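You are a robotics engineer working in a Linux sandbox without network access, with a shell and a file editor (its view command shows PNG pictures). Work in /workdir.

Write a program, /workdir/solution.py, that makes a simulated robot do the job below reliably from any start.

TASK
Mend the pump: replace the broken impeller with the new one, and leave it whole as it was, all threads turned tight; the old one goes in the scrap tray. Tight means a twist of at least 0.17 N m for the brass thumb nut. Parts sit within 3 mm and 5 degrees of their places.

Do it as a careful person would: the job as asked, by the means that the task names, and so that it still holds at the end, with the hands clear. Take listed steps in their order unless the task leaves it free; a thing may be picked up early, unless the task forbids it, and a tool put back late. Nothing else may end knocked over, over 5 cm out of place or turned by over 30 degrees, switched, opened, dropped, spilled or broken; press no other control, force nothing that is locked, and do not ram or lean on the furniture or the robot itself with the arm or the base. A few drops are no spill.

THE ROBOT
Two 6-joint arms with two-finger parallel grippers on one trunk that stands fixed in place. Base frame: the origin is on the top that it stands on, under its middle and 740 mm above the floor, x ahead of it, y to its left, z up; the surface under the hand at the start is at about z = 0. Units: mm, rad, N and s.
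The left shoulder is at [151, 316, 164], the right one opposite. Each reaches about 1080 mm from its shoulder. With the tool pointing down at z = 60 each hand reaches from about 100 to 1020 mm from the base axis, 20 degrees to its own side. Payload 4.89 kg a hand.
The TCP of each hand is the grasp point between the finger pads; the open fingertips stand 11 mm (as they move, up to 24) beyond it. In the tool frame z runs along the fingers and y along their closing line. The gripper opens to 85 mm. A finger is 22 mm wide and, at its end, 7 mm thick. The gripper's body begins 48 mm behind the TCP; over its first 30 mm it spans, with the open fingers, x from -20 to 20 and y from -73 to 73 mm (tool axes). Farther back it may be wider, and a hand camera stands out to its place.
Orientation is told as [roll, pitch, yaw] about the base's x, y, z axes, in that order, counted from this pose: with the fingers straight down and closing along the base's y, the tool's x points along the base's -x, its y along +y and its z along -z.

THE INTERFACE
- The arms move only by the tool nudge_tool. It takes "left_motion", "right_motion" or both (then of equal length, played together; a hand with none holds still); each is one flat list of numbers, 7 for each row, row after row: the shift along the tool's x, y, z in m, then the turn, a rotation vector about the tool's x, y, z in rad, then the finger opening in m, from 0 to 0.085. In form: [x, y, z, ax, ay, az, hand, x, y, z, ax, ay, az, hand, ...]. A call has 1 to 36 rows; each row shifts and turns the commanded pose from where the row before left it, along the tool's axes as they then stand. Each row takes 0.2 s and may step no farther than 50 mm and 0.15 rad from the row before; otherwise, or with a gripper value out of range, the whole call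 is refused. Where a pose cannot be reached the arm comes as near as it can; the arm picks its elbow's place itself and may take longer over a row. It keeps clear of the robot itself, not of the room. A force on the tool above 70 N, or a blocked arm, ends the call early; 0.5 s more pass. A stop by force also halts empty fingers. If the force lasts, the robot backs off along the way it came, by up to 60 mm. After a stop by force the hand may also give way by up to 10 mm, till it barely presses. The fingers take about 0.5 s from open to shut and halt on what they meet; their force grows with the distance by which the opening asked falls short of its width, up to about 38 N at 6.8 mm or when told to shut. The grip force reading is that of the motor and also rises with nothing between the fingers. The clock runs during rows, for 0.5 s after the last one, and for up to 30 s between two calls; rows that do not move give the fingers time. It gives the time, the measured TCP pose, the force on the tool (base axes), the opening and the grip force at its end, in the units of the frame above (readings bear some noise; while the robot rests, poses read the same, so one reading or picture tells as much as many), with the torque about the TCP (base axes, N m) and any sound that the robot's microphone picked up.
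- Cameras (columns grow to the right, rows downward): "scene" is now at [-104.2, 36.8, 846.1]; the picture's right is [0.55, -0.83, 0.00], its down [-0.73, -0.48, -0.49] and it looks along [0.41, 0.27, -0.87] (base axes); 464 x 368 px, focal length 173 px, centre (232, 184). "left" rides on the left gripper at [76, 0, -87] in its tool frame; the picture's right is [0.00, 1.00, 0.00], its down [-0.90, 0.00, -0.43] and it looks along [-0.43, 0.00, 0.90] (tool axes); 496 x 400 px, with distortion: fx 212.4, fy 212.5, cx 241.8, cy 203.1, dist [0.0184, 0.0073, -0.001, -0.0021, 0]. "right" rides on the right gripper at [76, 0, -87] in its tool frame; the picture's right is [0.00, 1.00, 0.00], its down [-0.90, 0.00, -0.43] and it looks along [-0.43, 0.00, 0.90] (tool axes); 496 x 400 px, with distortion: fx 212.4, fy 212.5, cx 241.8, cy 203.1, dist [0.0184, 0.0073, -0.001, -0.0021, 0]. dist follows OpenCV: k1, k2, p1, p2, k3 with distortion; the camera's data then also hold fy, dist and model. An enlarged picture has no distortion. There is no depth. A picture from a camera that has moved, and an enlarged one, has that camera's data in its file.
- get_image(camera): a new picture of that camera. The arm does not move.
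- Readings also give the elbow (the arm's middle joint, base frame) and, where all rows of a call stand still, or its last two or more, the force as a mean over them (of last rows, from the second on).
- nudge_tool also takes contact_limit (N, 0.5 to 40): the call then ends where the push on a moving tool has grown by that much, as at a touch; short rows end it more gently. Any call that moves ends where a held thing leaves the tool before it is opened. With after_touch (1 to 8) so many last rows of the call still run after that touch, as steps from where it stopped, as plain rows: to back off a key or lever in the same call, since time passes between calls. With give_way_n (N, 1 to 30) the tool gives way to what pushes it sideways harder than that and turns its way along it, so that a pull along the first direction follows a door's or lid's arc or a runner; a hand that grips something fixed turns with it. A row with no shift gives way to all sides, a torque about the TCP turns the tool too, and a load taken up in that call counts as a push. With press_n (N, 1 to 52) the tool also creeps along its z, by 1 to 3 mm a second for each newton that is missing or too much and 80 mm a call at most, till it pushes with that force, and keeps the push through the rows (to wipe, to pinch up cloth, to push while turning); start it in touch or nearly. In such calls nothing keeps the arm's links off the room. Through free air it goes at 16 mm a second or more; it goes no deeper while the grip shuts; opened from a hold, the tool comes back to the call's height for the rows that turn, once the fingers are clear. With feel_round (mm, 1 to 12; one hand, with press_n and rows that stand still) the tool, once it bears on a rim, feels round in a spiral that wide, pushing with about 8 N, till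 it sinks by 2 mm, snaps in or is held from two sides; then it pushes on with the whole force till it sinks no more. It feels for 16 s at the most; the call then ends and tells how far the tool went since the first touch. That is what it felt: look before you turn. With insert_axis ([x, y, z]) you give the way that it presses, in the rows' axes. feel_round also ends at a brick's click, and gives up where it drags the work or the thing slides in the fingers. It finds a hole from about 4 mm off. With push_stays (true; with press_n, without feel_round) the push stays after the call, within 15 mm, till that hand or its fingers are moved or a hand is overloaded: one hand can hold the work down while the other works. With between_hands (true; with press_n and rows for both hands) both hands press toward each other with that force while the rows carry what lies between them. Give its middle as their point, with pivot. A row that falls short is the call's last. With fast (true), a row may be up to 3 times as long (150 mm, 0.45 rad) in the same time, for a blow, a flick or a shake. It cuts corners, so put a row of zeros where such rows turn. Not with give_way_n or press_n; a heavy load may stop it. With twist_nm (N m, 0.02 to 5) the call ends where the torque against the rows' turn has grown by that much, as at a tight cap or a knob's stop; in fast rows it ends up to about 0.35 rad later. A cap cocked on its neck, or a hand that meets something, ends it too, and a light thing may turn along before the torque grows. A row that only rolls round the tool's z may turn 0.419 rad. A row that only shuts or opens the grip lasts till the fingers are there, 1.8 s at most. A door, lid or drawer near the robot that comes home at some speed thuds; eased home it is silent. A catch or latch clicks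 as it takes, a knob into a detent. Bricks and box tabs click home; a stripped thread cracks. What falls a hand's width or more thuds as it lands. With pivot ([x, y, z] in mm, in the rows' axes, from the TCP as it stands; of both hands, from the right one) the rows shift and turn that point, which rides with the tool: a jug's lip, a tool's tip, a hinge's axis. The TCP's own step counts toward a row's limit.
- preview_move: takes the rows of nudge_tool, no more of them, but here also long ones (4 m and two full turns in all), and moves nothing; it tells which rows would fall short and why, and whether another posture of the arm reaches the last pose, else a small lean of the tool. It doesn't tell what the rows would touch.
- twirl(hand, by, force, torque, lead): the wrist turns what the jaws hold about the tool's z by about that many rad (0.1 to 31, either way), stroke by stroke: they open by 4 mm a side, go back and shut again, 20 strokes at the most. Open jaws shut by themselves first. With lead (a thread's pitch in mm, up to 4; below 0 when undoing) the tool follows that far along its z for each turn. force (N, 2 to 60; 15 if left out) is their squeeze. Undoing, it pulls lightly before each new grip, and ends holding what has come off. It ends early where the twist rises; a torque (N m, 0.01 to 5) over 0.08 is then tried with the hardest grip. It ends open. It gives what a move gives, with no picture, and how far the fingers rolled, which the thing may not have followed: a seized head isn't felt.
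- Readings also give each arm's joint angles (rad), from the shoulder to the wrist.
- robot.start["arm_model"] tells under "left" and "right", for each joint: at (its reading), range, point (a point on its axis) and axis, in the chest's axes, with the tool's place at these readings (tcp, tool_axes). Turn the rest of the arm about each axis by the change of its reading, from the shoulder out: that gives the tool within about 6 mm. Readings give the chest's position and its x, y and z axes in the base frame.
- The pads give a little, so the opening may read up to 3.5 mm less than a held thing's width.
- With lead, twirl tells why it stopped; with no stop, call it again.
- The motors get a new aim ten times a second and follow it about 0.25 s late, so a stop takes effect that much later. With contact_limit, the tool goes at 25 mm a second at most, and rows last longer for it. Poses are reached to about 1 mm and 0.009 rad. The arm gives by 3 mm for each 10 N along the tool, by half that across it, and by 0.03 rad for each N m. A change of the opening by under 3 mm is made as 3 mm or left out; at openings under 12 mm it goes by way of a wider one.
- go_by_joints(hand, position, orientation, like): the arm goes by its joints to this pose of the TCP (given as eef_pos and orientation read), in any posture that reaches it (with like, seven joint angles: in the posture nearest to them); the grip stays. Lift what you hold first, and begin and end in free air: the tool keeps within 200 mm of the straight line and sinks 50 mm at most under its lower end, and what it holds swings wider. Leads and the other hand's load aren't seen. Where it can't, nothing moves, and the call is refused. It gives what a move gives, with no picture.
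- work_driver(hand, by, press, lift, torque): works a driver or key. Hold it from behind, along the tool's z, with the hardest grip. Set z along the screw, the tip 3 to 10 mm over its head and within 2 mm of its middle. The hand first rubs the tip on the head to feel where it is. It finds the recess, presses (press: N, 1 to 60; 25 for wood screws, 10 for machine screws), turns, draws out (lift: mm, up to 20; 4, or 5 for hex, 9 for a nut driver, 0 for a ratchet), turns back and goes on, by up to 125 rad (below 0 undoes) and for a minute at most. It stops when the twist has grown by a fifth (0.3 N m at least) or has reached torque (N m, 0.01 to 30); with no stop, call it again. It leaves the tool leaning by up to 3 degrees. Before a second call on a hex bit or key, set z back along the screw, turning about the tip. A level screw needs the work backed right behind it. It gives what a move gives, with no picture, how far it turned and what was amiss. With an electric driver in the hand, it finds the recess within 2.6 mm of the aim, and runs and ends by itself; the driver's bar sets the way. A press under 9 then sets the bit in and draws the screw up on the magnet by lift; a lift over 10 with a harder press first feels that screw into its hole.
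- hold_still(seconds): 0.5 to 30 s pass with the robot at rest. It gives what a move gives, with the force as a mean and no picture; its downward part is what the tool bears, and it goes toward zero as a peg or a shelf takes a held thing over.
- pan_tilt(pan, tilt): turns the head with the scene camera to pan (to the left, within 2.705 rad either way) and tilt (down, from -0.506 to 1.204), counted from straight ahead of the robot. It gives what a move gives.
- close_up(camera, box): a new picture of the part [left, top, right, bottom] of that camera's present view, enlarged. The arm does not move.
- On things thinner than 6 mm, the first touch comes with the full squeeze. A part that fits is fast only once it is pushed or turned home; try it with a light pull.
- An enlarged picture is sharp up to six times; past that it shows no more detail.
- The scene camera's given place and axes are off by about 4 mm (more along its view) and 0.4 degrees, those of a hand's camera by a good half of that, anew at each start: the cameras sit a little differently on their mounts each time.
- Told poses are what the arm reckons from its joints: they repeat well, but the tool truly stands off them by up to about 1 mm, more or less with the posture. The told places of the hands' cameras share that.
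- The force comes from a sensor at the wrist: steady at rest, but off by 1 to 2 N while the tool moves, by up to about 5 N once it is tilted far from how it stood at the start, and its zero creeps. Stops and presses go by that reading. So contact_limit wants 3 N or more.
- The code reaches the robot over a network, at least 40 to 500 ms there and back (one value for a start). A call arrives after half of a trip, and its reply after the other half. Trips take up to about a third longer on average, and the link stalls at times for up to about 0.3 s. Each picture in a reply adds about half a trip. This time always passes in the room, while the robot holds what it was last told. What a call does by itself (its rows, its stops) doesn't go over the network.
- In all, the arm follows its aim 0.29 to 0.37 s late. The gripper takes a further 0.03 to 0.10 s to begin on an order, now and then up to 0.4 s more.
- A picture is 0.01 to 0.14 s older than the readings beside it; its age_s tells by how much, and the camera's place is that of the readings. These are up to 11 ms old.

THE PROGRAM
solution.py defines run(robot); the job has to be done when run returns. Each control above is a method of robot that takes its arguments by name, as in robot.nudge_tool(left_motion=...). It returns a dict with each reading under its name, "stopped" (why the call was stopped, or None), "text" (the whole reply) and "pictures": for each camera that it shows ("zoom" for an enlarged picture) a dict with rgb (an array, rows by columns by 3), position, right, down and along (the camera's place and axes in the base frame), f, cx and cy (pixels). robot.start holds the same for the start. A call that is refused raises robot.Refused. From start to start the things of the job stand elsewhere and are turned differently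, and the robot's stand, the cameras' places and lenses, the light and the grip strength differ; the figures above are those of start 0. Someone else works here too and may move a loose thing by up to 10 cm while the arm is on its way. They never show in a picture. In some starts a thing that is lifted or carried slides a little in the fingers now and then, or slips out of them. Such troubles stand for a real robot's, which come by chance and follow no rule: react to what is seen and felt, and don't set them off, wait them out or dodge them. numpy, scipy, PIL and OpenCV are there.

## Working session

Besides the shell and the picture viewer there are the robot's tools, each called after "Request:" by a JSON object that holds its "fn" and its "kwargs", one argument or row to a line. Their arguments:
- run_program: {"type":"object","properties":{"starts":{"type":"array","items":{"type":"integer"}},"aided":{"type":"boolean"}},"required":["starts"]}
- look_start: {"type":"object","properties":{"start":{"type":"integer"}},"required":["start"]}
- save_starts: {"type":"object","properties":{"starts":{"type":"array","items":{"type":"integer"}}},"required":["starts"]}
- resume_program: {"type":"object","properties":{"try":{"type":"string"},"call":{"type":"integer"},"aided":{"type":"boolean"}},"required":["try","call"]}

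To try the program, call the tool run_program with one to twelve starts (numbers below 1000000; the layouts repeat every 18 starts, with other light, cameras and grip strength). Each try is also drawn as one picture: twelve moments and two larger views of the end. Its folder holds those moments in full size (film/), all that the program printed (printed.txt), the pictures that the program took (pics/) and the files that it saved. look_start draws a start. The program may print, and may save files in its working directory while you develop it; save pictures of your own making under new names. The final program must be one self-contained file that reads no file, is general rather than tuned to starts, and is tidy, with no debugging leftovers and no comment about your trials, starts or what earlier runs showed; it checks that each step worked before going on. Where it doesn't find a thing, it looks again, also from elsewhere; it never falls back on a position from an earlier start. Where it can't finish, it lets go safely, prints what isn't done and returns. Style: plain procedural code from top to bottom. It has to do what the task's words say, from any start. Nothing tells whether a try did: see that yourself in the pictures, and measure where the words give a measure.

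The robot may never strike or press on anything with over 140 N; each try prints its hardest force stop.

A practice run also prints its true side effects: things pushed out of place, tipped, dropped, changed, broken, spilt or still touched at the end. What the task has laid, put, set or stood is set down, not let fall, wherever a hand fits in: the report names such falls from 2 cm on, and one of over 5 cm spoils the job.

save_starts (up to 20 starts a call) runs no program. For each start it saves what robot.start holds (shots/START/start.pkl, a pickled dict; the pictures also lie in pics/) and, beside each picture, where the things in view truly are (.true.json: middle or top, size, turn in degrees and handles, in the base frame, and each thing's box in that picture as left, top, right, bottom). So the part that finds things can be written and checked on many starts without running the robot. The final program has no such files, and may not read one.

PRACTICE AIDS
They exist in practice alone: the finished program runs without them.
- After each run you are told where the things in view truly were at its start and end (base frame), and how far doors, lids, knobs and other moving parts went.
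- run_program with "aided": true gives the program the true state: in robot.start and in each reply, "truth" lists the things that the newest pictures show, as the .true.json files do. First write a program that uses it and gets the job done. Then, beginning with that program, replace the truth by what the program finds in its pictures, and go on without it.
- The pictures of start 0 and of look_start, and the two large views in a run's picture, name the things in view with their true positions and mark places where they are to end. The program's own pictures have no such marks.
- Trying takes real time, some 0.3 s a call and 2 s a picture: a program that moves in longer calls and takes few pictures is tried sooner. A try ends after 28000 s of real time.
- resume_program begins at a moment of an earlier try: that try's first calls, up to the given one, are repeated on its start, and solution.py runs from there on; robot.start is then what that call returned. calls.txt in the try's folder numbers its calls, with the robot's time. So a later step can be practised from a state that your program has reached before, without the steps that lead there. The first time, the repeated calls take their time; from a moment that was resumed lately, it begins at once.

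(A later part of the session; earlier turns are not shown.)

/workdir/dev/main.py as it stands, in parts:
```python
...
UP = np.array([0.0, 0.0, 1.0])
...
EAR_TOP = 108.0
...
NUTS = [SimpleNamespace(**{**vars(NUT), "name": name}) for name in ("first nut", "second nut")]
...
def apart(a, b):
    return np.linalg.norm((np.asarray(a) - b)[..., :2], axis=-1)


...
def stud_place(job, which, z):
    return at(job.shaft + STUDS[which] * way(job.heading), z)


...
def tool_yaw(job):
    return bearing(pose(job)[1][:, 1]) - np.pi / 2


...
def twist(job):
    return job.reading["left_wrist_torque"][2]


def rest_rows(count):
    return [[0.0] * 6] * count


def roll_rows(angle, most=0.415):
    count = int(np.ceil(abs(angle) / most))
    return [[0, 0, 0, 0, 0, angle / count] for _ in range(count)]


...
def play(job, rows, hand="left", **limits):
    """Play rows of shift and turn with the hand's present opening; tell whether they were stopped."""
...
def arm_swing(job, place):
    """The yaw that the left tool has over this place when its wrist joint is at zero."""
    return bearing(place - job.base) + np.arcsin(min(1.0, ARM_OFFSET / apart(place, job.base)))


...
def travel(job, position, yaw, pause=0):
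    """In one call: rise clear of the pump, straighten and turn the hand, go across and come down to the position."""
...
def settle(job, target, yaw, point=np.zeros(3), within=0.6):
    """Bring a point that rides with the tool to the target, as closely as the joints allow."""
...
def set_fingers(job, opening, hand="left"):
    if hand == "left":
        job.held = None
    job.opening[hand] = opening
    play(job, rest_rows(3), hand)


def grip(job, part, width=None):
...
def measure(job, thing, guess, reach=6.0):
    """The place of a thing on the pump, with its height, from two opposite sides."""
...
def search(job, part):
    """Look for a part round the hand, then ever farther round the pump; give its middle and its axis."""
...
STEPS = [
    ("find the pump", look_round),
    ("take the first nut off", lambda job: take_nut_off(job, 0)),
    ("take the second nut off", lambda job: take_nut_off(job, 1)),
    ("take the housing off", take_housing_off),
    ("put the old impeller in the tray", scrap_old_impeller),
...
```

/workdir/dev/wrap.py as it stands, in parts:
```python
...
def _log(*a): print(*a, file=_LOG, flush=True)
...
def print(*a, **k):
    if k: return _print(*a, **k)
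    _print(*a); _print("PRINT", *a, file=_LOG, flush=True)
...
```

Request:
{"fn": "run_program", "kwargs": {
  "starts": [100,101,102,103,104,105,106,107,108,109,110,111],
  "aided": true
}}

```text
start 100: the program ran to its end; ended at 629 s after 300 calls; force stops 0; side effects: none; picture: runs/025_start100/film.png
truly, at the start (base frame, mm): pump housing middle [343.0, 241.0, 105.0], turned -135.0 degrees; new impeller middle [292.0, 62.0, 24.0], turned 79.0 degrees; brass thumb nut middle [388.0, 268.0, 116.0], turned -135.0 degrees; brass thumb nut middle [315.0, 195.0, 116.0], turned -135.0 degrees; pump scrap top [562.0, 371.0, 15.0], turned -135.0 degrees; drain pump motor middle [350.0, 230.0, 65.0], turned -135.0 degrees; scrap tray middle [562.0, 371.0, 22.0], turned -135.0 degrees; green work board middle [343.0, 237.0, 9.0], turned -135.0 degrees
truly, at the end (base frame, mm): pump housing middle [343.0, 241.0, 104.0], turned -135.0 degrees; brass thumb nut middle [389.0, 268.0, 116.0], turned 56.0 degrees; brass thumb nut middle [315.0, 195.0, 116.0], turned 70.0 degrees; broken impeller middle [563.0, 372.0, 28.0], turned -16.0 degrees; pump scrap top [562.0, 371.0, 15.0], turned -135.0 degrees; drain pump motor middle [350.0, 230.0, 65.0], turned -135.0 degrees; green work board middle [343.0, 237.0, 9.0], turned -135.0 degrees; scrap tray middle [562.0, 371.0, 22.0], turned -135.0 degrees
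The pump is mended.

start 101: the program ran to its end; ended at 689 s after 295 calls; force stops 0; side effects: none; picture: runs/025_start101/film.png
truly, at the start (base frame, mm): pump housing middle [343.0, 241.0, 105.0], turned -135.0 degrees; new impeller middle [390.0, 120.0, 24.0], turned -18.0 degrees; brass thumb nut middle [388.0, 268.0, 116.0], turned -135.0 degrees; brass thumb nut middle [315.0, 195.0, 116.0], turned -135.0 degrees; pump scrap top [562.0, 371.0, 15.0], turned -135.0 degrees; drain pump motor middle [350.0, 230.0, 65.0], turned -135.0 degrees; green work board middle [343.0, 237.0, 9.0], turned -135.0 degrees; scrap tray middle [562.0, 371.0, 22.0], turned -135.0 degrees
truly, at the end (base frame, mm): pump housing middle [343.0, 241.0, 104.0], turned -135.0 degrees; brass thumb nut middle [388.0, 268.0, 116.0], turned 59.0 degrees; brass thumb nut middle [315.0, 196.0, 116.0], turned 87.0 degrees; broken impeller middle [562.0, 372.0, 28.0], turned -15.0 degrees; pump scrap top [562.0, 371.0, 15.0], turned -135.0 degrees; drain pump motor middle [350.0, 230.0, 65.0], turned -135.0 degrees; green work board middle [343.0, 237.0, 9.0], turned -135.0 degrees; scrap tray middle [562.0, 371.0, 22.0], turned -135.0 degrees
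The pump is mended.

start 102: the program ran to its end; ended at 624 s after 300 calls; force stops 0; side effects: none; picture: runs/025_start102/film.png
truly, at the start (base frame, mm): pump housing middle [343.0, 241.0, 105.0], turned -135.0 degrees; new impeller middle [334.0, 36.0, 24.0], turned 125.0 degrees; brass thumb nut middle [388.0, 268.0, 116.0], turned -135.0 degrees; brass thumb nut middle [315.0, 195.0, 116.0], turned -135.0 degrees; pump scrap top [562.0, 371.0, 15.0], turned -135.0 degrees; drain pump motor middle [350.0, 230.0, 65.0], turned -135.0 degrees; scrap tray middle [562.0, 371.0, 22.0], turned -135.0 degrees; green work board middle [343.0, 237.0, 9.0], turned -135.0 degrees
truly, at the end (base frame, mm): pump housing middle [342.0, 241.0, 104.0], turned -135.0 degrees; brass thumb nut middle [388.0, 268.0, 116.0], turned 80.0 degrees; brass thumb nut middle [315.0, 196.0, 116.0], turned 74.0 degrees; broken impeller middle [562.0, 372.0, 28.0], turned -16.0 degrees; pump scrap top [562.0, 371.0, 15.0], turned -135.0 degrees; drain pump motor middle [349.0, 230.0, 65.0], turned -135.0 degrees; green work board middle [343.0, 237.0, 9.0], turned -135.0 degrees; scrap tray middle [562.0, 371.0, 22.0], turned -135.0 degrees
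The pump is mended.

start 103: the program ran to its end; ended at 645 s after 302 calls; force stops 0; side effects: none; picture: runs/025_start103/film.png
truly, at the start (base frame, mm): pump housing middle [343.0, 241.0, 105.0], turned -135.0 degrees; new impeller middle [335.0, 35.0, 24.0], turned -91.0 degrees; brass thumb nut middle [388.0, 268.0, 116.0], turned -135.0 degrees; brass thumb nut middle [315.0, 195.0, 116.0], turned -135.0 degrees; pump scrap top [562.0, 371.0, 15.0], turned -135.0 degrees; drain pump motor middle [350.0, 230.0, 65.0], turned -135.0 degrees; scrap tray middle [562.0, 371.0, 22.0], turned -135.0 degrees; green work board middle [343.0, 237.0, 9.0], turned -135.0 degrees
truly, at the end (base frame, mm): pump housing middle [343.0, 241.0, 104.0], turned -135.0 degrees; brass thumb nut middle [389.0, 268.0, 116.0], turned 59.0 degrees; brass thumb nut middle [316.0, 196.0, 116.0], turned 67.0 degrees; broken impeller middle [562.0, 371.0, 28.0], turned -14.0 degrees; pump scrap top [562.0, 371.0, 15.0], turned -135.0 degrees; drain pump motor middle [350.0, 230.0, 65.0], turned -135.0 degrees; green work board middle [343.0, 237.0, 9.0], turned -135.0 degrees; scrap tray middle [562.0, 371.0, 22.0], turned -135.0 degrees
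The pump is mended.

start 104: the program ran to its end; ended at 790 s after 368 calls; force stops 0; side effects: none; picture: runs/025_start104/film.png
truly, at the start (base frame, mm): pump housing middle [343.0, 241.0, 105.0], turned -135.0 degrees; new impeller middle [286.0, 45.0, 24.0], turned 54.0 degrees; brass thumb nut middle [388.0, 268.0, 116.0], turned -135.0 degrees; brass thumb nut middle [315.0, 195.0, 116.0], turned -135.0 degrees; pump scrap top [562.0, 371.0, 15.0], turned -135.0 degrees; scrap tray middle [562.0, 371.0, 22.0], turned -135.0 degrees; drain pump motor middle [350.0, 230.0, 65.0], turned -135.0 degrees; green work board middle [343.0, 237.0, 9.0], turned -135.0 degrees
truly, at the end (base frame, mm): pump housing middle [342.0, 241.0, 104.0], turned -135.0 degrees; brass thumb nut middle [388.0, 268.0, 116.0], turned 77.0 degrees; brass thumb nut middle [315.0, 196.0, 116.0], turned 160.0 degrees; broken impeller middle [562.0, 371.0, 28.0], turned -8.0 degrees; pump scrap top [562.0, 371.0, 15.0], turned -135.0 degrees; drain pump motor middle [350.0, 230.0, 65.0], turned -135.0 degrees; green work board middle [343.0, 237.0, 9.0], turned -135.0 degrees; scrap tray middle [562.0, 371.0, 22.0], turned -135.0 degrees
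Trying again: the second nut left the fingers.
The pump is mended.

start 105: the program ran to its end; ended at 654 s after 321 calls; force stops 0; side effects: none; picture: runs/025_start105/film.png
truly, at the start (base frame, mm): pump housing middle [343.0, 311.0, 105.0], turned -135.0 degrees; new impeller middle [257.0, 227.0, 24.0], turned 50.0 degrees; brass thumb nut middle [388.0, 339.0, 116.0], turned -135.0 degrees; brass thumb nut middle [315.0, 266.0, 116.0], turned -135.0 degrees; pump scrap top [562.0, 442.0, 15.0], turned -135.0 degrees; scrap tray middle [562.0, 442.0, 22.0], turned -135.0 degrees; drain pump motor middle [350.0, 301.0, 65.0], turned -135.0 degrees; green work board middle [343.0, 308.0, 9.0], turned -135.0 degrees
truly, at the end (base frame, mm): pump housing middle [342.0, 311.0, 104.0], turned -135.0 degrees; brass thumb nut middle [388.0, 339.0, 116.0], turned 159.0 degrees; brass thumb nut middle [315.0, 266.0, 116.0], turned 92.0 degrees; broken impeller middle [563.0, 443.0, 28.0], turned -24.0 degrees; pump scrap top [562.0, 442.0, 15.0], turned -135.0 degrees; drain pump motor middle [350.0, 301.0, 65.0], turned -135.0 degrees; green work board middle [343.0, 308.0, 9.0], turned -135.0 degrees; scrap tray middle [562.0, 442.0, 22.0], turned -135.0 degrees
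Trying again: the first nut has slid in the fingers.
The pump is mended.

start 106: the program ran to its end; ended at 768 s after 300 calls; force stops 0; side effects: none; picture: runs/025_start106/film.png
truly, at the start (base frame, mm): pump housing middle [343.0, 241.0, 105.0], turned -135.0 degrees; new impeller middle [325.0, 30.0, 24.0], turned -79.0 degrees; brass thumb nut middle [388.0, 268.0, 116.0], turned -135.0 degrees; brass thumb nut middle [315.0, 195.0, 116.0], turned -135.0 degrees; pump scrap top [562.0, 371.0, 15.0], turned -135.0 degrees; scrap tray middle [562.0, 371.0, 22.0], turned -135.0 degrees; drain pump motor middle [350.0, 230.0, 65.0], turned -135.0 degrees
truly, at the end (base frame, mm): pump housing middle [343.0, 241.0, 104.0], turned -136.0 degrees; brass thumb nut middle [389.0, 268.0, 116.0], turned 79.0 degrees; brass thumb nut middle [316.0, 196.0, 116.0], turned 45.0 degrees; broken impeller middle [562.0, 371.0, 28.0], turned -15.0 degrees; pump scrap top [563.0, 371.0, 15.0], turned -135.0 degrees; drain pump motor middle [350.0, 230.0, 65.0], turned -135.0 degrees; green work board middle [343.0, 237.0, 9.0], turned -135.0 degrees; scrap tray middle [563.0, 371.0, 22.0], turned -135.0 degrees
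The pump is mended.

start 107: the program ran to its end; ended at 675 s after 307 calls; force stops 0; side effects: none; picture: runs/025_start107/film.png
truly, at the start (base frame, mm): pump housing middle [307.0, 276.0, 105.0], turned -135.0 degrees; new impeller middle [234.0, 159.0, 24.0], turned 138.0 degrees; brass thumb nut middle [353.0, 303.0, 116.0], turned -135.0 degrees; brass thumb nut middle [280.0, 231.0, 116.0], turned -135.0 degrees; pump scrap top [527.0, 407.0, 15.0], turned -135.0 degrees; drain pump motor middle [315.0, 265.0, 65.0], turned -135.0 degrees; green work board middle [308.0, 272.0, 9.0], turned -135.0 degrees; scrap tray middle [527.0, 407.0, 22.0], turned -135.0 degrees
truly, at the end (base frame, mm): pump housing middle [307.0, 276.0, 104.0], turned -135.0 degrees; brass thumb nut middle [353.0, 304.0, 116.0], turned 81.0 degrees; brass thumb nut middle [279.0, 231.0, 116.0], turned 38.0 degrees; broken impeller middle [527.0, 407.0, 28.0], turned -15.0 degrees; pump scrap top [527.0, 407.0, 15.0], turned -135.0 degrees; drain pump motor middle [314.0, 266.0, 65.0], turned -135.0 degrees; green work board middle [308.0, 272.0, 9.0], turned -135.0 degrees; scrap tray middle [527.0, 407.0, 22.0], turned -135.0 degrees
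The pump is mended.

start 108: the program ran to its end; ended at 826 s after 372 calls; force stops 0; side effects: none; picture: runs/025_start108/film.png
truly, at the start (base frame, mm): pump housing middle [343.0, 241.0, 105.0], turned -135.0 degrees; new impeller middle [239.0, 102.0, 24.0], turned 151.0 degrees; brass thumb nut middle [388.0, 268.0, 116.0], turned -135.0 degrees; brass thumb nut middle [315.0, 195.0, 116.0], turned -135.0 degrees; pump scrap top [562.0, 371.0, 15.0], turned -135.0 degrees; scrap tray middle [562.0, 371.0, 22.0], turned -135.0 degrees; drain pump motor middle [350.0, 230.0, 65.0], turned -135.0 degrees
truly, at the end (base frame, mm): pump housing middle [343.0, 242.0, 104.0], turned -135.0 degrees; brass thumb nut middle [388.0, 268.0, 116.0], turned 90.0 degrees; brass thumb nut middle [315.0, 196.0, 116.0], turned 109.0 degrees; broken impeller middle [563.0, 373.0, 28.0], turned -27.0 degrees; pump scrap top [562.0, 371.0, 15.0], turned -135.0 degrees; drain pump motor middle [350.0, 230.0, 65.0], turned -135.0 degrees; green work board middle [343.0, 237.0, 9.0], turned -135.0 degrees; scrap tray middle [562.0, 371.0, 22.0], turned -135.0 degrees
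Trying again: the second nut left the fingers.
The pump is mended.

start 109: the program ran to its end; ended at 730 s after 301 calls; force stops 0; side effects: none; picture: runs/025_start109/film.png
truly, at the start (base frame, mm): pump housing middle [343.0, 241.0, 105.0], turned -135.0 degrees; new impeller middle [465.0, 212.0, 24.0], turned -156.0 degrees; brass thumb nut middle [388.0, 268.0, 116.0], turned -135.0 degrees; brass thumb nut middle [315.0, 195.0, 116.0], turned -135.0 degrees; pump scrap top [562.0, 371.0, 15.0], turned -135.0 degrees; drain pump motor middle [350.0, 230.0, 65.0], turned -135.0 degrees; green work board middle [343.0, 237.0, 9.0], turned -135.0 degrees; scrap tray middle [562.0, 371.0, 22.0], turned -135.0 degrees
truly, at the end (base frame, mm): pump housing middle [342.0, 242.0, 104.0], turned -135.0 degrees; brass thumb nut middle [388.0, 268.0, 116.0], turned 63.0 degrees; brass thumb nut middle [315.0, 196.0, 116.0], turned 82.0 degrees; broken impeller middle [563.0, 372.0, 28.0], turned -15.0 degrees; pump scrap top [562.0, 371.0, 15.0], turned -135.0 degrees; drain pump motor middle [350.0, 230.0, 65.0], turned -135.0 degrees; green work board middle [343.0, 237.0, 9.0], turned -135.0 degrees; scrap tray middle [562.0, 371.0, 22.0], turned -135.0 degrees
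The pump is mended.

start 110: the program ran to its end; ended at 684 s after 306 calls; force stops 0; side effects: none; picture: runs/025_start110/film.png
truly, at the start (base frame, mm): pump housing middle [343.0, 241.0, 105.0], turned -135.0 degrees; new impeller middle [235.0, 21.0, 24.0], turned -75.0 degrees; brass thumb nut middle [388.0, 268.0, 116.0], turned -135.0 degrees; brass thumb nut middle [315.0, 195.0, 116.0], turned -135.0 degrees; pump scrap top [562.0, 371.0, 15.0], turned -135.0 degrees; drain pump motor middle [350.0, 230.0, 65.0], turned -135.0 degrees; green work board middle [343.0, 237.0, 9.0], turned -135.0 degrees; scrap tray middle [562.0, 371.0, 22.0], turned -135.0 degrees
truly, at the end (base frame, mm): pump housing middle [342.0, 241.0, 104.0], turned -135.0 degrees; brass thumb nut middle [388.0, 268.0, 116.0], turned 76.0 degrees; brass thumb nut middle [315.0, 195.0, 116.0], turned 94.0 degrees; broken impeller middle [562.0, 372.0, 28.0], turned -16.0 degrees; pump scrap top [562.0, 371.0, 15.0], turned -135.0 degrees; drain pump motor middle [350.0, 230.0, 65.0], turned -135.0 degrees; green work board middle [343.0, 237.0, 9.0], turned -135.0 degrees; scrap tray middle [562.0, 371.0, 22.0], turned -135.0 degrees
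The pump is mended.

start 111: the program ran to its end; ended at 773 s after 349 calls; force stops 0; side effects: none; picture: runs/025_start111/film.png
truly, at the start (base frame, mm): pump housing middle [343.0, 311.0, 105.0], turned -135.0 degrees; new impeller middle [223.0, 200.0, 24.0], turned 57.0 degrees; brass thumb nut middle [388.0, 339.0, 116.0], turned -135.0 degrees; brass thumb nut middle [315.0, 266.0, 116.0], turned -135.0 degrees; pump scrap top [562.0, 442.0, 15.0], turned -135.0 degrees; drain pump motor middle [350.0, 301.0, 65.0], turned -135.0 degrees; scrap tray middle [562.0, 442.0, 22.0], turned -135.0 degrees; green work board middle [343.0, 308.0, 9.0], turned -135.0 degrees
truly, at the end (base frame, mm): pump housing middle [343.0, 311.0, 104.0], turned -135.0 degrees; brass thumb nut middle [388.0, 338.0, 116.0], turned 73.0 degrees; brass thumb nut middle [315.0, 265.0, 116.0], turned 92.0 degrees; broken impeller middle [562.0, 442.0, 28.0], turned -15.0 degrees; pump scrap top [562.0, 442.0, 15.0], turned -135.0 degrees; drain pump motor middle [350.0, 300.0, 65.0], turned -135.0 degrees; green work board middle [343.0, 307.0, 9.0], turned -135.0 degrees; scrap tray middle [562.0, 442.0, 22.0], turned -135.0 degrees
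Trying again: the fingers missed the housing.
The pump is mended.
```

```bash
cd /workdir; cp dev/main.py dev/main_v3.py; for s in 100 101 102 103 104 105 106 107 108 109 110 111; do echo "== $s"; python3 - $s <<'P'
import sys,re
L=open(f'/workdir/runs/025_start{sys.argv[1]}/log.txt').read().split('\n')
seq=[];still=None
for l in L:
    if 'tighten_nut' in l and l.startswith('#'):
        tz=float(re.search(r'Tz=(\S+)',l)[1]); st=l.split()[2]
        seq.append((st.split('tighten_nut')[1],tz))
    elif seq and l.startswith('#'):
        pre=[t for s,t in seq]
        print(' '.join(f'{t:.2f}' for t in pre)); seq=[]
P
done
```

```text
== 100
0.01 0.00 0.02 0.18 0.25 0.37 0.01
-0.01 0.01 0.06 0.21 0.24 0.32 0.00
== 101
0.01 0.02 -0.09 0.16 0.30 0.01
0.01 0.02 -0.08 0.08 0.03 0.22 0.26 0.26 0.30 0.01
== 102
0.00 0.00 -0.10 0.08 0.16 0.24 0.31 0.00
0.00 0.01 -0.13 0.19 0.27 0.00
== 103
0.01 0.01 -0.10 0.08 0.28 0.01
0.01 0.00 -0.02 0.13 0.24 0.22 0.33 0.00
== 104
0.01 0.00 -0.15 0.04 0.10 0.23 0.23 0.33 0.00
0.00 0.02 0.02 -0.08 0.18 0.20 0.39 0.04
== 105
0.00 0.00 -0.03 0.20 0.25 0.32 0.01
0.00 0.00 -0.12 0.29 0.00
== 106
0.00 -0.01 0.02 0.02 0.15 0.17 0.25 -0.01
0.01 0.01 0.07 0.23 0.28 0.00
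== 107
0.00 0.01 0.01 -0.05 0.06 0.03 0.15 0.17 0.27 0.00
0.00 0.01 -0.02 0.22 0.18 0.16 0.26 0.27 0.00
== 108
-0.01 -0.01 -0.14 0.15 0.31 -0.03
-0.01 -0.01 -0.14 0.33 -0.01
== 109
0.00 -0.01 0.05 -0.02 0.10 0.18 0.08 0.11 0.24 0.23 0.29 -0.01
-0.01 -0.01 -0.05 0.05 0.02 0.06 0.17 0.11 0.24 0.28 -0.01
== 110
0.00 0.01 0.00 0.13 0.13 0.24 0.21 0.28 0.03
0.03 0.01 -0.02 0.01 0.16 0.10 0.27 0.03
== 111
0.00 0.01 0.02 -0.06 0.17 0.34 0.00
0.00 0.01 0.00 0.08 0.30 0.00
```

```bash
cd /workdir; for s in 104 105 108 111; do echo == $s; dev/rs.sh 025_start$s 20; done; grep -n -B14 -A6 "PRINT Trying" runs/025_start111/log.txt | grep -v fit_edge | cut -c1-250
```

```text
== 104
#258 PRINT Trying again: the second nut left the fingers.
#271  search (([147.49, 170.91, 21.69]), ([ 0.05, 0.07, -1. ]))  TRUE [((388, 269, 116), 77, 0), ((147, 171, 20), 114, 180)]
#275  best merit=-17.45, [160.6 , 161.26, 32.04], yaw=5.62, lean=-1.22, after=0.6, left=1.31
#282  best merit=18.05, [230.61, 127.95, 32.59], yaw=0.0, lean=0.6, opening=0
#298  search (([248.92, 133.52, 22.76]), ([1. , 0.01, 0.01]))  TRUE [((388, 269, 116), 77, 0), ((249, 134, 24), -89, 90)]
#302  best merit=1.61, [255.65, 133.62, 41.09], yaw=3.15, lean=0.17, after=-1.22, left=0.16
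#309  best merit=16.24, [240.77, 110.92, 30.45], yaw=4.45, lean=-1.22, opening=0
#367 PRINT The pump is mended.
== 105
#210 PRINT Trying again: the first nut has slid in the fingers.
#320 PRINT The pump is mended.
== 108
#270 PRINT Trying again: the second nut left the fingers.
#283  search (([132.04, 160.43, 21.69]), ([ 0.1 , -0.06, -0.99]))  TRUE [((388, 269, 116), 90, 0), ((133, 161, 20), 127, 180)]
#287  best merit=-11.04, [145.99, 151.55, 31.74], yaw=-0.56, lean=-1.22, after=0.6, left=1.20
#294  best merit=19.03, [300.49, 88.48, 33.79], yaw=6.02, lean=0.6, opening=0
#310  search (([317.62, 79.8 , 24.43]), ([ 0.97, -0.25, -0.05]))  TRUE [((388, 269, 116), 90, 0), ((318, 81, 24), 77, 90)]
#314  best merit=21.89, [336.05, 75.05, 34.55], yaw=-0.25, lean=-1.04, after=0.57, left=0.0
#321  best merit=19.21, [302.17, 88.37, 38.67], yaw=6.02, lean=0.57, opening=0
#371 PRINT The pump is mended.
== 111
#186 PRINT Trying again: the fingers missed the housing.
#199  search (([363.43, 449.73, 41.55]), ([0., 0., 1.]))  TRUE [((356, 462, 42), -138, 0)]
#203  best merit=29.76, [363.43, 449.73, 76.65], yaw=4.97, lean=0.0, after=0.0, left=0.0
#210  best merit=19.91, [415.97, 468.18, 76.61], yaw=4.97, lean=0.0, opening=0
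#348 PRINT The pump is mended.
338-      = ears_of [] [array([452.15, 506.09,  11.  ]), array([379.08, 433.47,  11.  ])]
339-      = clear_yaw ['housing'] 0.782350618742797
340-#178 t=400.6 fit_housing>fetch>find_part>travel>arrive l n=9  p=[413.4, 467.1, 129.8] o=[-0.002, 0.002, 0.784] F=[0.31, 0.24, 0.31] Tz=0.02 op=85.2 j6=0.265  
341-#179 fit_housing>fetch>find_part>look_at>close_up close_up
343-      = locate ['housing'] [413.45 467.93  11.  ]
344-#180 t=402.1 fit_housing>fetch>move>arrive l n=2  p=[412.9, 468.0, 104.8] o=[-0.002, 0.002, 0.784] F=[-0.7, 0.1, 0.7] Tz=0.02 op=46.5 j6=0.262  
345-        TRUE pump housing [((356.0, 462.0, 42.0), -138.0, 0)]
346-#181 t=404.3 fit_housing>fetch l n=7 {'contact_limit': 5} p=[413.2, 468.2, 76.5] o=[-0.002, 0.002, 0.784] F=[0.7, -0.2, 0.7] Tz=0.0 op=46.5 j6=0.262  
347-#182 t=405.4 fit_housing>fetch>settle>move>arrive l n=1  p=[413.2, 468.3, 75.7] o=[-0.002, 0.002, 0.784] F=[0.3, 0.0, 0.5] Tz=0.0 op=46.5 j6=0.262  
348-#183 t=406.4 fit_housing>fetch>settle>move>arrive l n=1  p=[413.8, 467.3, 74.8] o=[-0.002, 0.002, 0.784] F=[-0.4, 0.4, 0.6] Tz=0.02 op=46.5 j6=0.265  
349-#184 t=407.4 fit_housing>fetch>settle>move>arrive l n=1  p=[413.2, 468.0, 74.7] o=[-0.002, 0.002, 0.784] F=[-0.3, 0.3, 0.8] Tz=0.02 op=46.5 j6=0.262  
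350-#185 t=409.0 fit_housing>fetch>grip>set_fingers l n=3  p=[413.2, 468.0, 74.6] o=[-0.002, 0.002, 0.784] F=[-0.11, 0.25, 0.73] Tz=0.0 op=0.0 j6=0.262  
351-#186 t=410.8 fit_housing>fetch>grip>set_fingers l n=3  p=[413.2, 468.0, 74.6] o=[-0.002, 0.002, 0.784] F=[-0.1, 0.24, 0.73] Tz=0.01 op=46.5 j6=0.262  
352:PRINT Trying again: the fingers missed the housing.
353-#187 t=411.8 recover>search>move>arrive l n=1  p=[413.6, 467.2, 115.1] o=[-0.002, 0.002, 0.784] F=[0.1, 0.3, -0.4] Tz=0.0 op=46.5 j6=0.265  
354-#188 t=415.1 recover>search>travel>arrive l n=12  p=[456.8, 443.0, 269.5] o=[-0.007, -0.006, 2.622] F=[-0.1, 0.2, 0.0] Tz=-0.02 op=85.2 j6=2.225  
355-#189 recover>search>picture get_image
356-#190 t=418.4 recover>search>travel>arrive l n=11  p=[370.2, 442.8, 269.4] o=[-0.003, 0.002, 0.517] F=[0.9, 0.3, 0.3] Tz=0.0 op=85.2 j6=-0.005  
357-#191 recover>search>picture get_image
358-#192 t=421.7 recover>search>travel>arrive l n=11  p=[413.2, 518.9, 270.2] o=[-0.002, 0.002, -1.581] F=[-0.2, -0.4, 0.1] Tz=0.0 op=85.2 j6=-2.227  
```

View /workdir/runs/025_start104/film.png

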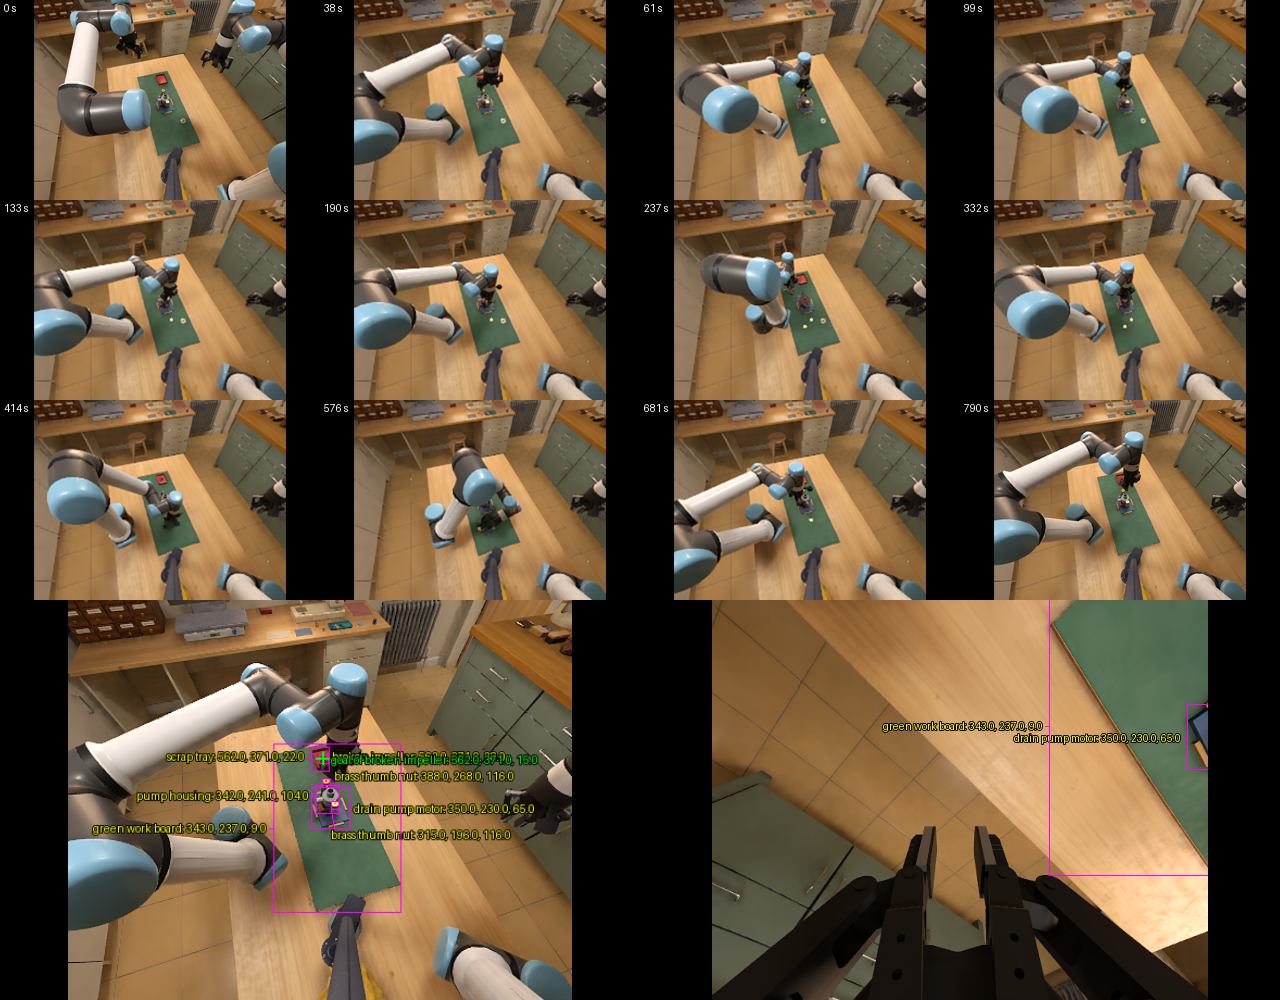

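```bash
cd /workdir; for s in 106 107 109; do python3 - $s <<'P'
import sys,re
L=open(f'/workdir/runs/025_start{sys.argv[1]}/log.txt').read().split('\n')
on=False
for i,l in enumerate(L):
    if l.startswith('#'):
        on='tighten_nut' in l or ('screw_nut_down' in l and 'STOP' in l)
        if on: print(l.split()[0],l.split()[2].split('>',1)[1][:28].ljust(28),re.search(r'F=\[.*?\] Tz=\S+ op=\S+ j6=\S+',l)[0])
    elif on and 'TRUE brass' in l: print('      ',l.strip()[21:])
P
echo; done
```

```text
#240 screw_nut_down               F=[0.6, 0.2, 0.1] Tz=-0.11 op=24.1 j6=-0.237
       [((389.0, 269.0, 116.0), 89.0, 0), ((179.0, 144.0, 20.0), -41.0, 0)]
#241 tighten_nut>set_fingers      F=[0.17, 0.12, -0.08] Tz=0.0 op=36.4 j6=-0.232
       [((389.0, 269.0, 116.0), 90.0, 0), ((179.0, 144.0, 20.0), -41.0, 0)]
#242 tighten_nut                  F=[-0.7, 0.0, 1.2] Tz=-0.01 op=36.4 j6=2.0
#243 tighten_nut>grip>set_fingers F=[-1.13, -0.16, 1.85] Tz=0.02 op=24.8 j6=1.997
#244 tighten_nut                  F=[-0.74, 0.27, 0.55] Tz=0.02 op=24.5 j6=1.923
       [((389.0, 269.0, 116.0), 89.0, 0), ((179.0, 144.0, 20.0), -41.0, 0)]
#245 tighten_nut                  F=[-0.6, -0.15, 0.58] Tz=0.15 op=24.5 j6=1.845
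       [((389.0, 269.0, 116.0), 86.0, 0), ((179.0, 144.0, 20.0), -41.0, 0)]
#246 tighten_nut                  F=[-0.88, -0.19, 0.5] Tz=0.17 op=24.1 j6=1.768
       [((389.0, 269.0, 116.0), 83.0, 0), ((179.0, 144.0, 20.0), -41.0, 0)]
#247 tighten_nut                  F=[-0.05, -0.13, 0.89] Tz=0.25 op=24.1 j6=1.684
       [((389.0, 269.0, 116.0), 79.0, 0), ((179.0, 144.0, 20.0), -41.0, 0)]
#248 tighten_nut>set_fingers      F=[-0.05, -0.06, 0.82] Tz=-0.01 op=38.4 j6=1.682
#289 screw_nut_down               F=[0.3, 1.0, 2.2] Tz=-0.26 op=24.5 j6=-0.206
       [((389.0, 268.0, 116.0), 79.0, 0), ((316.0, 196.0, 116.0), 45.0, 0)]
#290 tighten_nut>set_fingers      F=[-0.13, 0.3, 0.33] Tz=0.01 op=36.4 j6=-0.133
       [((389.0, 268.0, 116.0), 79.0, 0), ((316.0, 196.0, 116.0), 48.0, 0)]
#291 tighten_nut                  F=[-0.3, 0.0, 0.7] Tz=0.01 op=36.4 j6=2.007
#292 tighten_nut>grip>set_fingers F=[0.14, 0.19, 1.09] Tz=0.07 op=24.5 j6=2.004
#293 tighten_nut                  F=[-0.54, 0.72, 1.76] Tz=0.23 op=24.1 j6=1.934
#294 tighten_nut                  F=[-0.04, -0.03, 0.79] Tz=0.28 op=24.5 j6=1.855
       [((389.0, 268.0, 116.0), 79.0, 0), ((316.0, 196.0, 116.0), 46.0, 0)]
#295 tighten_nut>set_fingers      F=[-0.03, -0.17, 0.36] Tz=0.0 op=38.4 j6=1.845
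       [((389.0, 268.0, 116.0), 79.0, 0), ((316.0, 196.0, 116.0), 45.0, 0)]

#236 screw_nut_down               F=[0.5, -1.1, 0.3] Tz=-0.04 op=24.0 j6=-0.175
       [((353.0, 304.0, 116.0), 99.0, 0), ((158.0, 136.0, 20.0), -51.0, 0)]
#237 tighten_nut>set_fingers      F=[0.16, -0.7, 0.3] Tz=0.0 op=36.5 j6=-0.164
#238 tighten_nut                  F=[-0.2, -0.5, 0.0] Tz=0.01 op=36.5 j6=2.002
#239 tighten_nut>settle>move>arri F=[-0.1, -0.9, -0.4] Tz=0.01 op=36.5 j6=1.998
#240 tighten_nut>grip>set_fingers F=[-0.47, -0.95, -0.05] Tz=-0.05 op=24.5 j6=1.998
       [((353.0, 304.0, 116.0), 100.0, 0), ((158.0, 136.0, 20.0), -51.0, 0)]
#241 tighten_nut                  F=[-0.35, -0.7, 0.25] Tz=0.06 op=24.5 j6=1.92
       [((353.0, 304.0, 116.0), 95.0, 0), ((158.0, 136.0, 20.0), -51.0, 0)]
#242 tighten_nut                  F=[-0.29, -0.81, -0.08] Tz=0.03 op=24.5 j6=1.843
       [((353.0, 304.0, 116.0), 91.0, 0), ((158.0, 136.0, 20.0), -51.0, 0)]
#243 tighten_nut                  F=[0.02, -0.59, 0.51] Tz=0.15 op=24.5 j6=1.77
       [((353.0, 304.0, 116.0), 88.0, 0), ((158.0, 136.0, 20.0), -51.0, 0)]
#244 tighten_nut                  F=[-0.78, -0.94, 0.65] Tz=0.17 op=24.0 j6=1.689
       [((353.0, 304.0, 116.0), 85.0, 0), ((158.0, 136.0, 20.0), -51.0, 0)]
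#245 tighten_nut                  F=[-0.29, -0.61, 0.16] Tz=0.27 op=24.0 j6=1.614
       [((353.0, 304.0, 116.0), 82.0, 0), ((158.0, 136.0, 20.0), -51.0, 0)]
#246 tighten_nut>set_fingers      F=[-0.19, -0.66, -0.23] Tz=0.0 op=38.5 j6=1.604
#293 screw_nut_down               F=[-0.2, -0.1, 0.5] Tz=-0.15 op=24.0 j6=-0.124
       [((352.0, 304.0, 116.0), 81.0, 0), ((279.0, 231.0, 116.0), 55.0, 0)]
#294 tighten_nut>set_fingers      F=[-0.2, -1.15, -0.14] Tz=0.0 op=36.5 j6=-0.119
#295 tighten_nut                  F=[0.5, -0.6, -0.2] Tz=0.01 op=36.5 j6=2.0
#296 tighten_nut>grip>set_fingers F=[0.17, -0.74, 0.5] Tz=-0.02 op=24.5 j6=1.998
#297 tighten_nut                  F=[-0.16, -0.83, 0.19] Tz=0.22 op=24.5 j6=1.927
       [((352.0, 304.0, 116.0), 81.0, 0), ((279.0, 231.0, 116.0), 51.0, 0)]
#298 tighten_nut                  F=[-0.32, -1.12, 0.02] Tz=0.18 op=24.0 j6=1.848
       [((353.0, 304.0, 116.0), 81.0, 0), ((279.0, 231.0, 116.0), 47.0, 0)]
#299 tighten_nut                  F=[-0.41, -0.99, 0.74] Tz=0.16 op=24.0 j6=1.773
       [((353.0, 304.0, 116.0), 81.0, 0), ((279.0, 231.0, 116.0), 44.0, 0)]
#300 tighten_nut                  F=[0.21, -1.61, 0.5] Tz=0.26 op=24.5 j6=1.691
       [((353.0, 304.0, 116.0), 81.0, 0), ((279.0, 231.0, 116.0), 41.0, 0)]
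#301 tighten_nut                  F=[-0.01, -0.6, 0.57] Tz=0.27 op=24.5 j6=1.613
       [((353.0, 304.0, 116.0), 81.0, 0), ((279.0, 231.0, 116.0), 38.0, 0)]
#302 tighten_nut>set_fingers      F=[-0.16, -0.89, 0.23] Tz=0.0 op=38.5 j6=1.602

#230 screw_nut_down               F=[3.6, -0.2, -0.5] Tz=-0.05 op=24.9 j6=-0.216
       [((388.0, 269.0, 116.0), 83.0, 0), ((314.0, 86.0, 20.0), -8.0, 0)]
#231 tighten_nut>set_fingers      F=[1.26, -0.25, 0.21] Tz=0.0 op=36.4 j6=-0.201
       [((388.0, 269.0, 116.0), 84.0, 0), ((314.0, 86.0, 20.0), -8.0, 0)]
#232 tighten_nut                  F=[0.7, -0.2, 0.4] Tz=-0.01 op=36.4 j6=2.005
#233 tighten_nut>grip>set_fingers F=[1.16, -0.01, 0.71] Tz=0.05 op=24.9 j6=2.002
       [((388.0, 269.0, 117.0), 84.0, 0), ((314.0, 86.0, 20.0), -8.0, 0)]
#234 tighten_nut                  F=[0.67, 0.07, 0.99] Tz=-0.02 op=24.9 j6=1.925
       [((388.0, 269.0, 116.0), 80.0, 0), ((314.0, 86.0, 20.0), -8.0, 0)]
#235 tighten_nut                  F=[0.74, 0.0, 0.6] Tz=0.1 op=24.9 j6=1.847
       [((388.0, 269.0, 116.0), 76.0, 0), ((314.0, 86.0, 20.0), -8.0, 0)]
#236 tighten_nut                  F=[0.96, -0.03, 0.47] Tz=0.18 op=24.9 j6=1.766
       [((388.0, 269.0, 116.0), 71.0, 0), ((314.0, 86.0, 20.0), -8.0, 0)]
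#237 tighten_nut                  F=[0.91, 0.56, 0.88] Tz=0.08 op=24.9 j6=1.688
#238 tighten_nut                  F=[3.26, 1.07, 0.19] Tz=0.11 op=24.4 j6=1.606
#239 tighten_nut                  F=[0.02, 0.19, 0.63] Tz=0.24 op=24.1 j6=1.525
       [((388.0, 269.0, 116.0), 69.0, 0), ((314.0, 86.0, 20.0), -8.0, 0)]
#240 tighten_nut                  F=[0.29, 0.39, 0.62] Tz=0.23 op=24.1 j6=1.452
       [((388.0, 269.0, 116.0), 66.0, 0), ((314.0, 86.0, 20.0), -8.0, 0)]
#241 tighten_nut                  F=[0.55, -0.25, 0.44] Tz=0.29 op=24.4 j6=1.374
       [((388.0, 269.0, 116.0), 63.0, 0), ((314.0, 86.0, 20.0), -8.0, 0)]
#242 tighten_nut>set_fingers      F=[0.1, 0.02, 0.27] Tz=-0.01 op=38.4 j6=1.363
#285 screw_nut_down               F=[2.6, -2.3, 0.5] Tz=-0.02 op=24.1 j6=-0.195
       [((388.0, 268.0, 116.0), 63.0, 0), ((315.0, 196.0, 117.0), 105.0, 0)]
#286 tighten_nut>set_fingers      F=[0.65, -0.05, 0.07] Tz=-0.01 op=36.1 j6=-0.162
       [((388.0, 268.0, 116.0), 63.0, 0), ((315.0, 196.0, 117.0), 106.0, 0)]
#287 tighten_nut                  F=[0.3, 0.0, 0.4] Tz=-0.01 op=36.4 j6=2.004
#288 tighten_nut>grip>set_fingers F=[1.58, 0.27, 0.77] Tz=-0.05 op=24.4 j6=2.0
       [((388.0, 268.0, 116.0), 63.0, 0), ((315.0, 196.0, 117.0), 107.0, 0)]
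#289 tighten_nut                  F=[0.28, 0.76, 0.73] Tz=0.05 op=24.4 j6=1.923
       [((388.0, 268.0, 116.0), 63.0, 0), ((315.0, 196.0, 117.0), 103.0, 0)]
#290 tighten_nut                  F=[0.52, -0.27, 0.43] Tz=0.02 op=24.4 j6=1.841
       [((388.0, 268.0, 116.0), 63.0, 0), ((315.0, 196.0, 117.0), 99.0, 0)]
#291 tighten_nut                  F=[-0.02, -0.14, 0.67] Tz=0.06 op=24.4 j6=1.761
       [((388.0, 268.0, 116.0), 63.0, 0), ((315.0, 196.0, 116.0), 96.0, 0)]
#292 tighten_nut                  F=[0.46, -0.06, 0.26] Tz=0.17 op=24.4 j6=1.686
       [((388.0, 268.0, 116.0), 63.0, 0), ((315.0, 196.0, 116.0), 92.0, 0)]
#293 tighten_nut                  F=[0.19, -0.27, -0.02] Tz=0.11 op=24.1 j6=1.607
       [((388.0, 268.0, 116.0), 63.0, 0), ((315.0, 196.0, 116.0), 89.0, 0)]
#294 tighten_nut                  F=[2.22, 0.76, -0.23] Tz=0.24 op=24.1 j6=1.527
       [((388.0, 268.0, 116.0), 63.0, 0), ((315.0, 196.0, 116.0), 85.0, 0)]
#295 tighten_nut                  F=[1.4, 0.28, 0.84] Tz=0.28 op=24.4 j6=1.449
       [((388.0, 268.0, 116.0), 63.0, 0), ((315.0, 196.0, 116.0), 82.0, 0)]
#296 tighten_nut>set_fingers      F=[0.51, 0.1, 0.43] Tz=-0.01 op=38.4 j6=1.442
```

```bash
cd /workdir; cat > dev/verify.py <<'P'
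def _verify(job):
    for which in (1, 0):
        nut = NUTS[which]
        foot = measure(job, nut, stud_place(job, which, EAR_TOP))
        job.opening["left"] = nut.opening
        travel(job, foot + (nut.grip + 25) * UP, arm_swing(job, foot) + 2.0)
        settle(job, foot + nut.grip * UP, tool_yaw(job))
        still = twist(job)
        grip(job, nut)
        for k in range(16):
            play(job, roll_rows(0.05, 0.025) + rest_rows(1))
            t = []
            for _ in range(5):
                t.append(twist(job) - still); play(job, rest_rows(1))
            yaws = [v[1] for v in job.robot.seen["brass thumb nut"] if apart(np.array(v[0]), foot) < 10]
            _log("VERIFY", which, k, np.round(t, 2), round(np.mean(t), 3), yaws, job.reading["left_opening"])
        set_fingers(job, nut.opening)
STEPS.append(("verify", _verify))
P
X=verify python3 dev/build.py 99 025_start106 8
```

```text
resume at call 252
```

Request:
{"fn": "resume_program", "kwargs": {
  "try": "025_start106",
  "call": 252,
  "aided": true
}}

```text
start 106: the program ran to its end; ended at 1073 s after 261 calls; force stops 0; side effects: none; picture: runs/026_start106/film.png
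truly, at the start (base frame, mm): pump housing middle [343.0, 241.0, 105.0], turned -135.0 degrees; new impeller middle [325.0, 30.0, 24.0], turned -79.0 degrees; brass thumb nut middle [388.0, 268.0, 116.0], turned -135.0 degrees; brass thumb nut middle [315.0, 195.0, 116.0], turned -135.0 degrees; pump scrap top [562.0, 371.0, 15.0], turned -135.0 degrees; scrap tray middle [562.0, 371.0, 22.0], turned -135.0 degrees; drain pump motor middle [350.0, 230.0, 65.0], turned -135.0 degrees
truly, at the end (base frame, mm): pump housing middle [343.0, 241.0, 104.0], turned -136.0 degrees; brass thumb nut middle [389.0, 268.0, 116.0], turned 68.0 degrees; brass thumb nut middle [315.0, 196.0, 116.0], turned 37.0 degrees; broken impeller middle [563.0, 371.0, 28.0], turned -15.0 degrees; pump scrap top [563.0, 371.0, 15.0], turned -135.0 degrees; drain pump motor middle [350.0, 230.0, 65.0], turned -136.0 degrees; green work board middle [343.0, 237.0, 9.0], turned -135.0 degrees; scrap tray middle [563.0, 371.0, 22.0], turned -135.0 degrees
The pump is mended.
```

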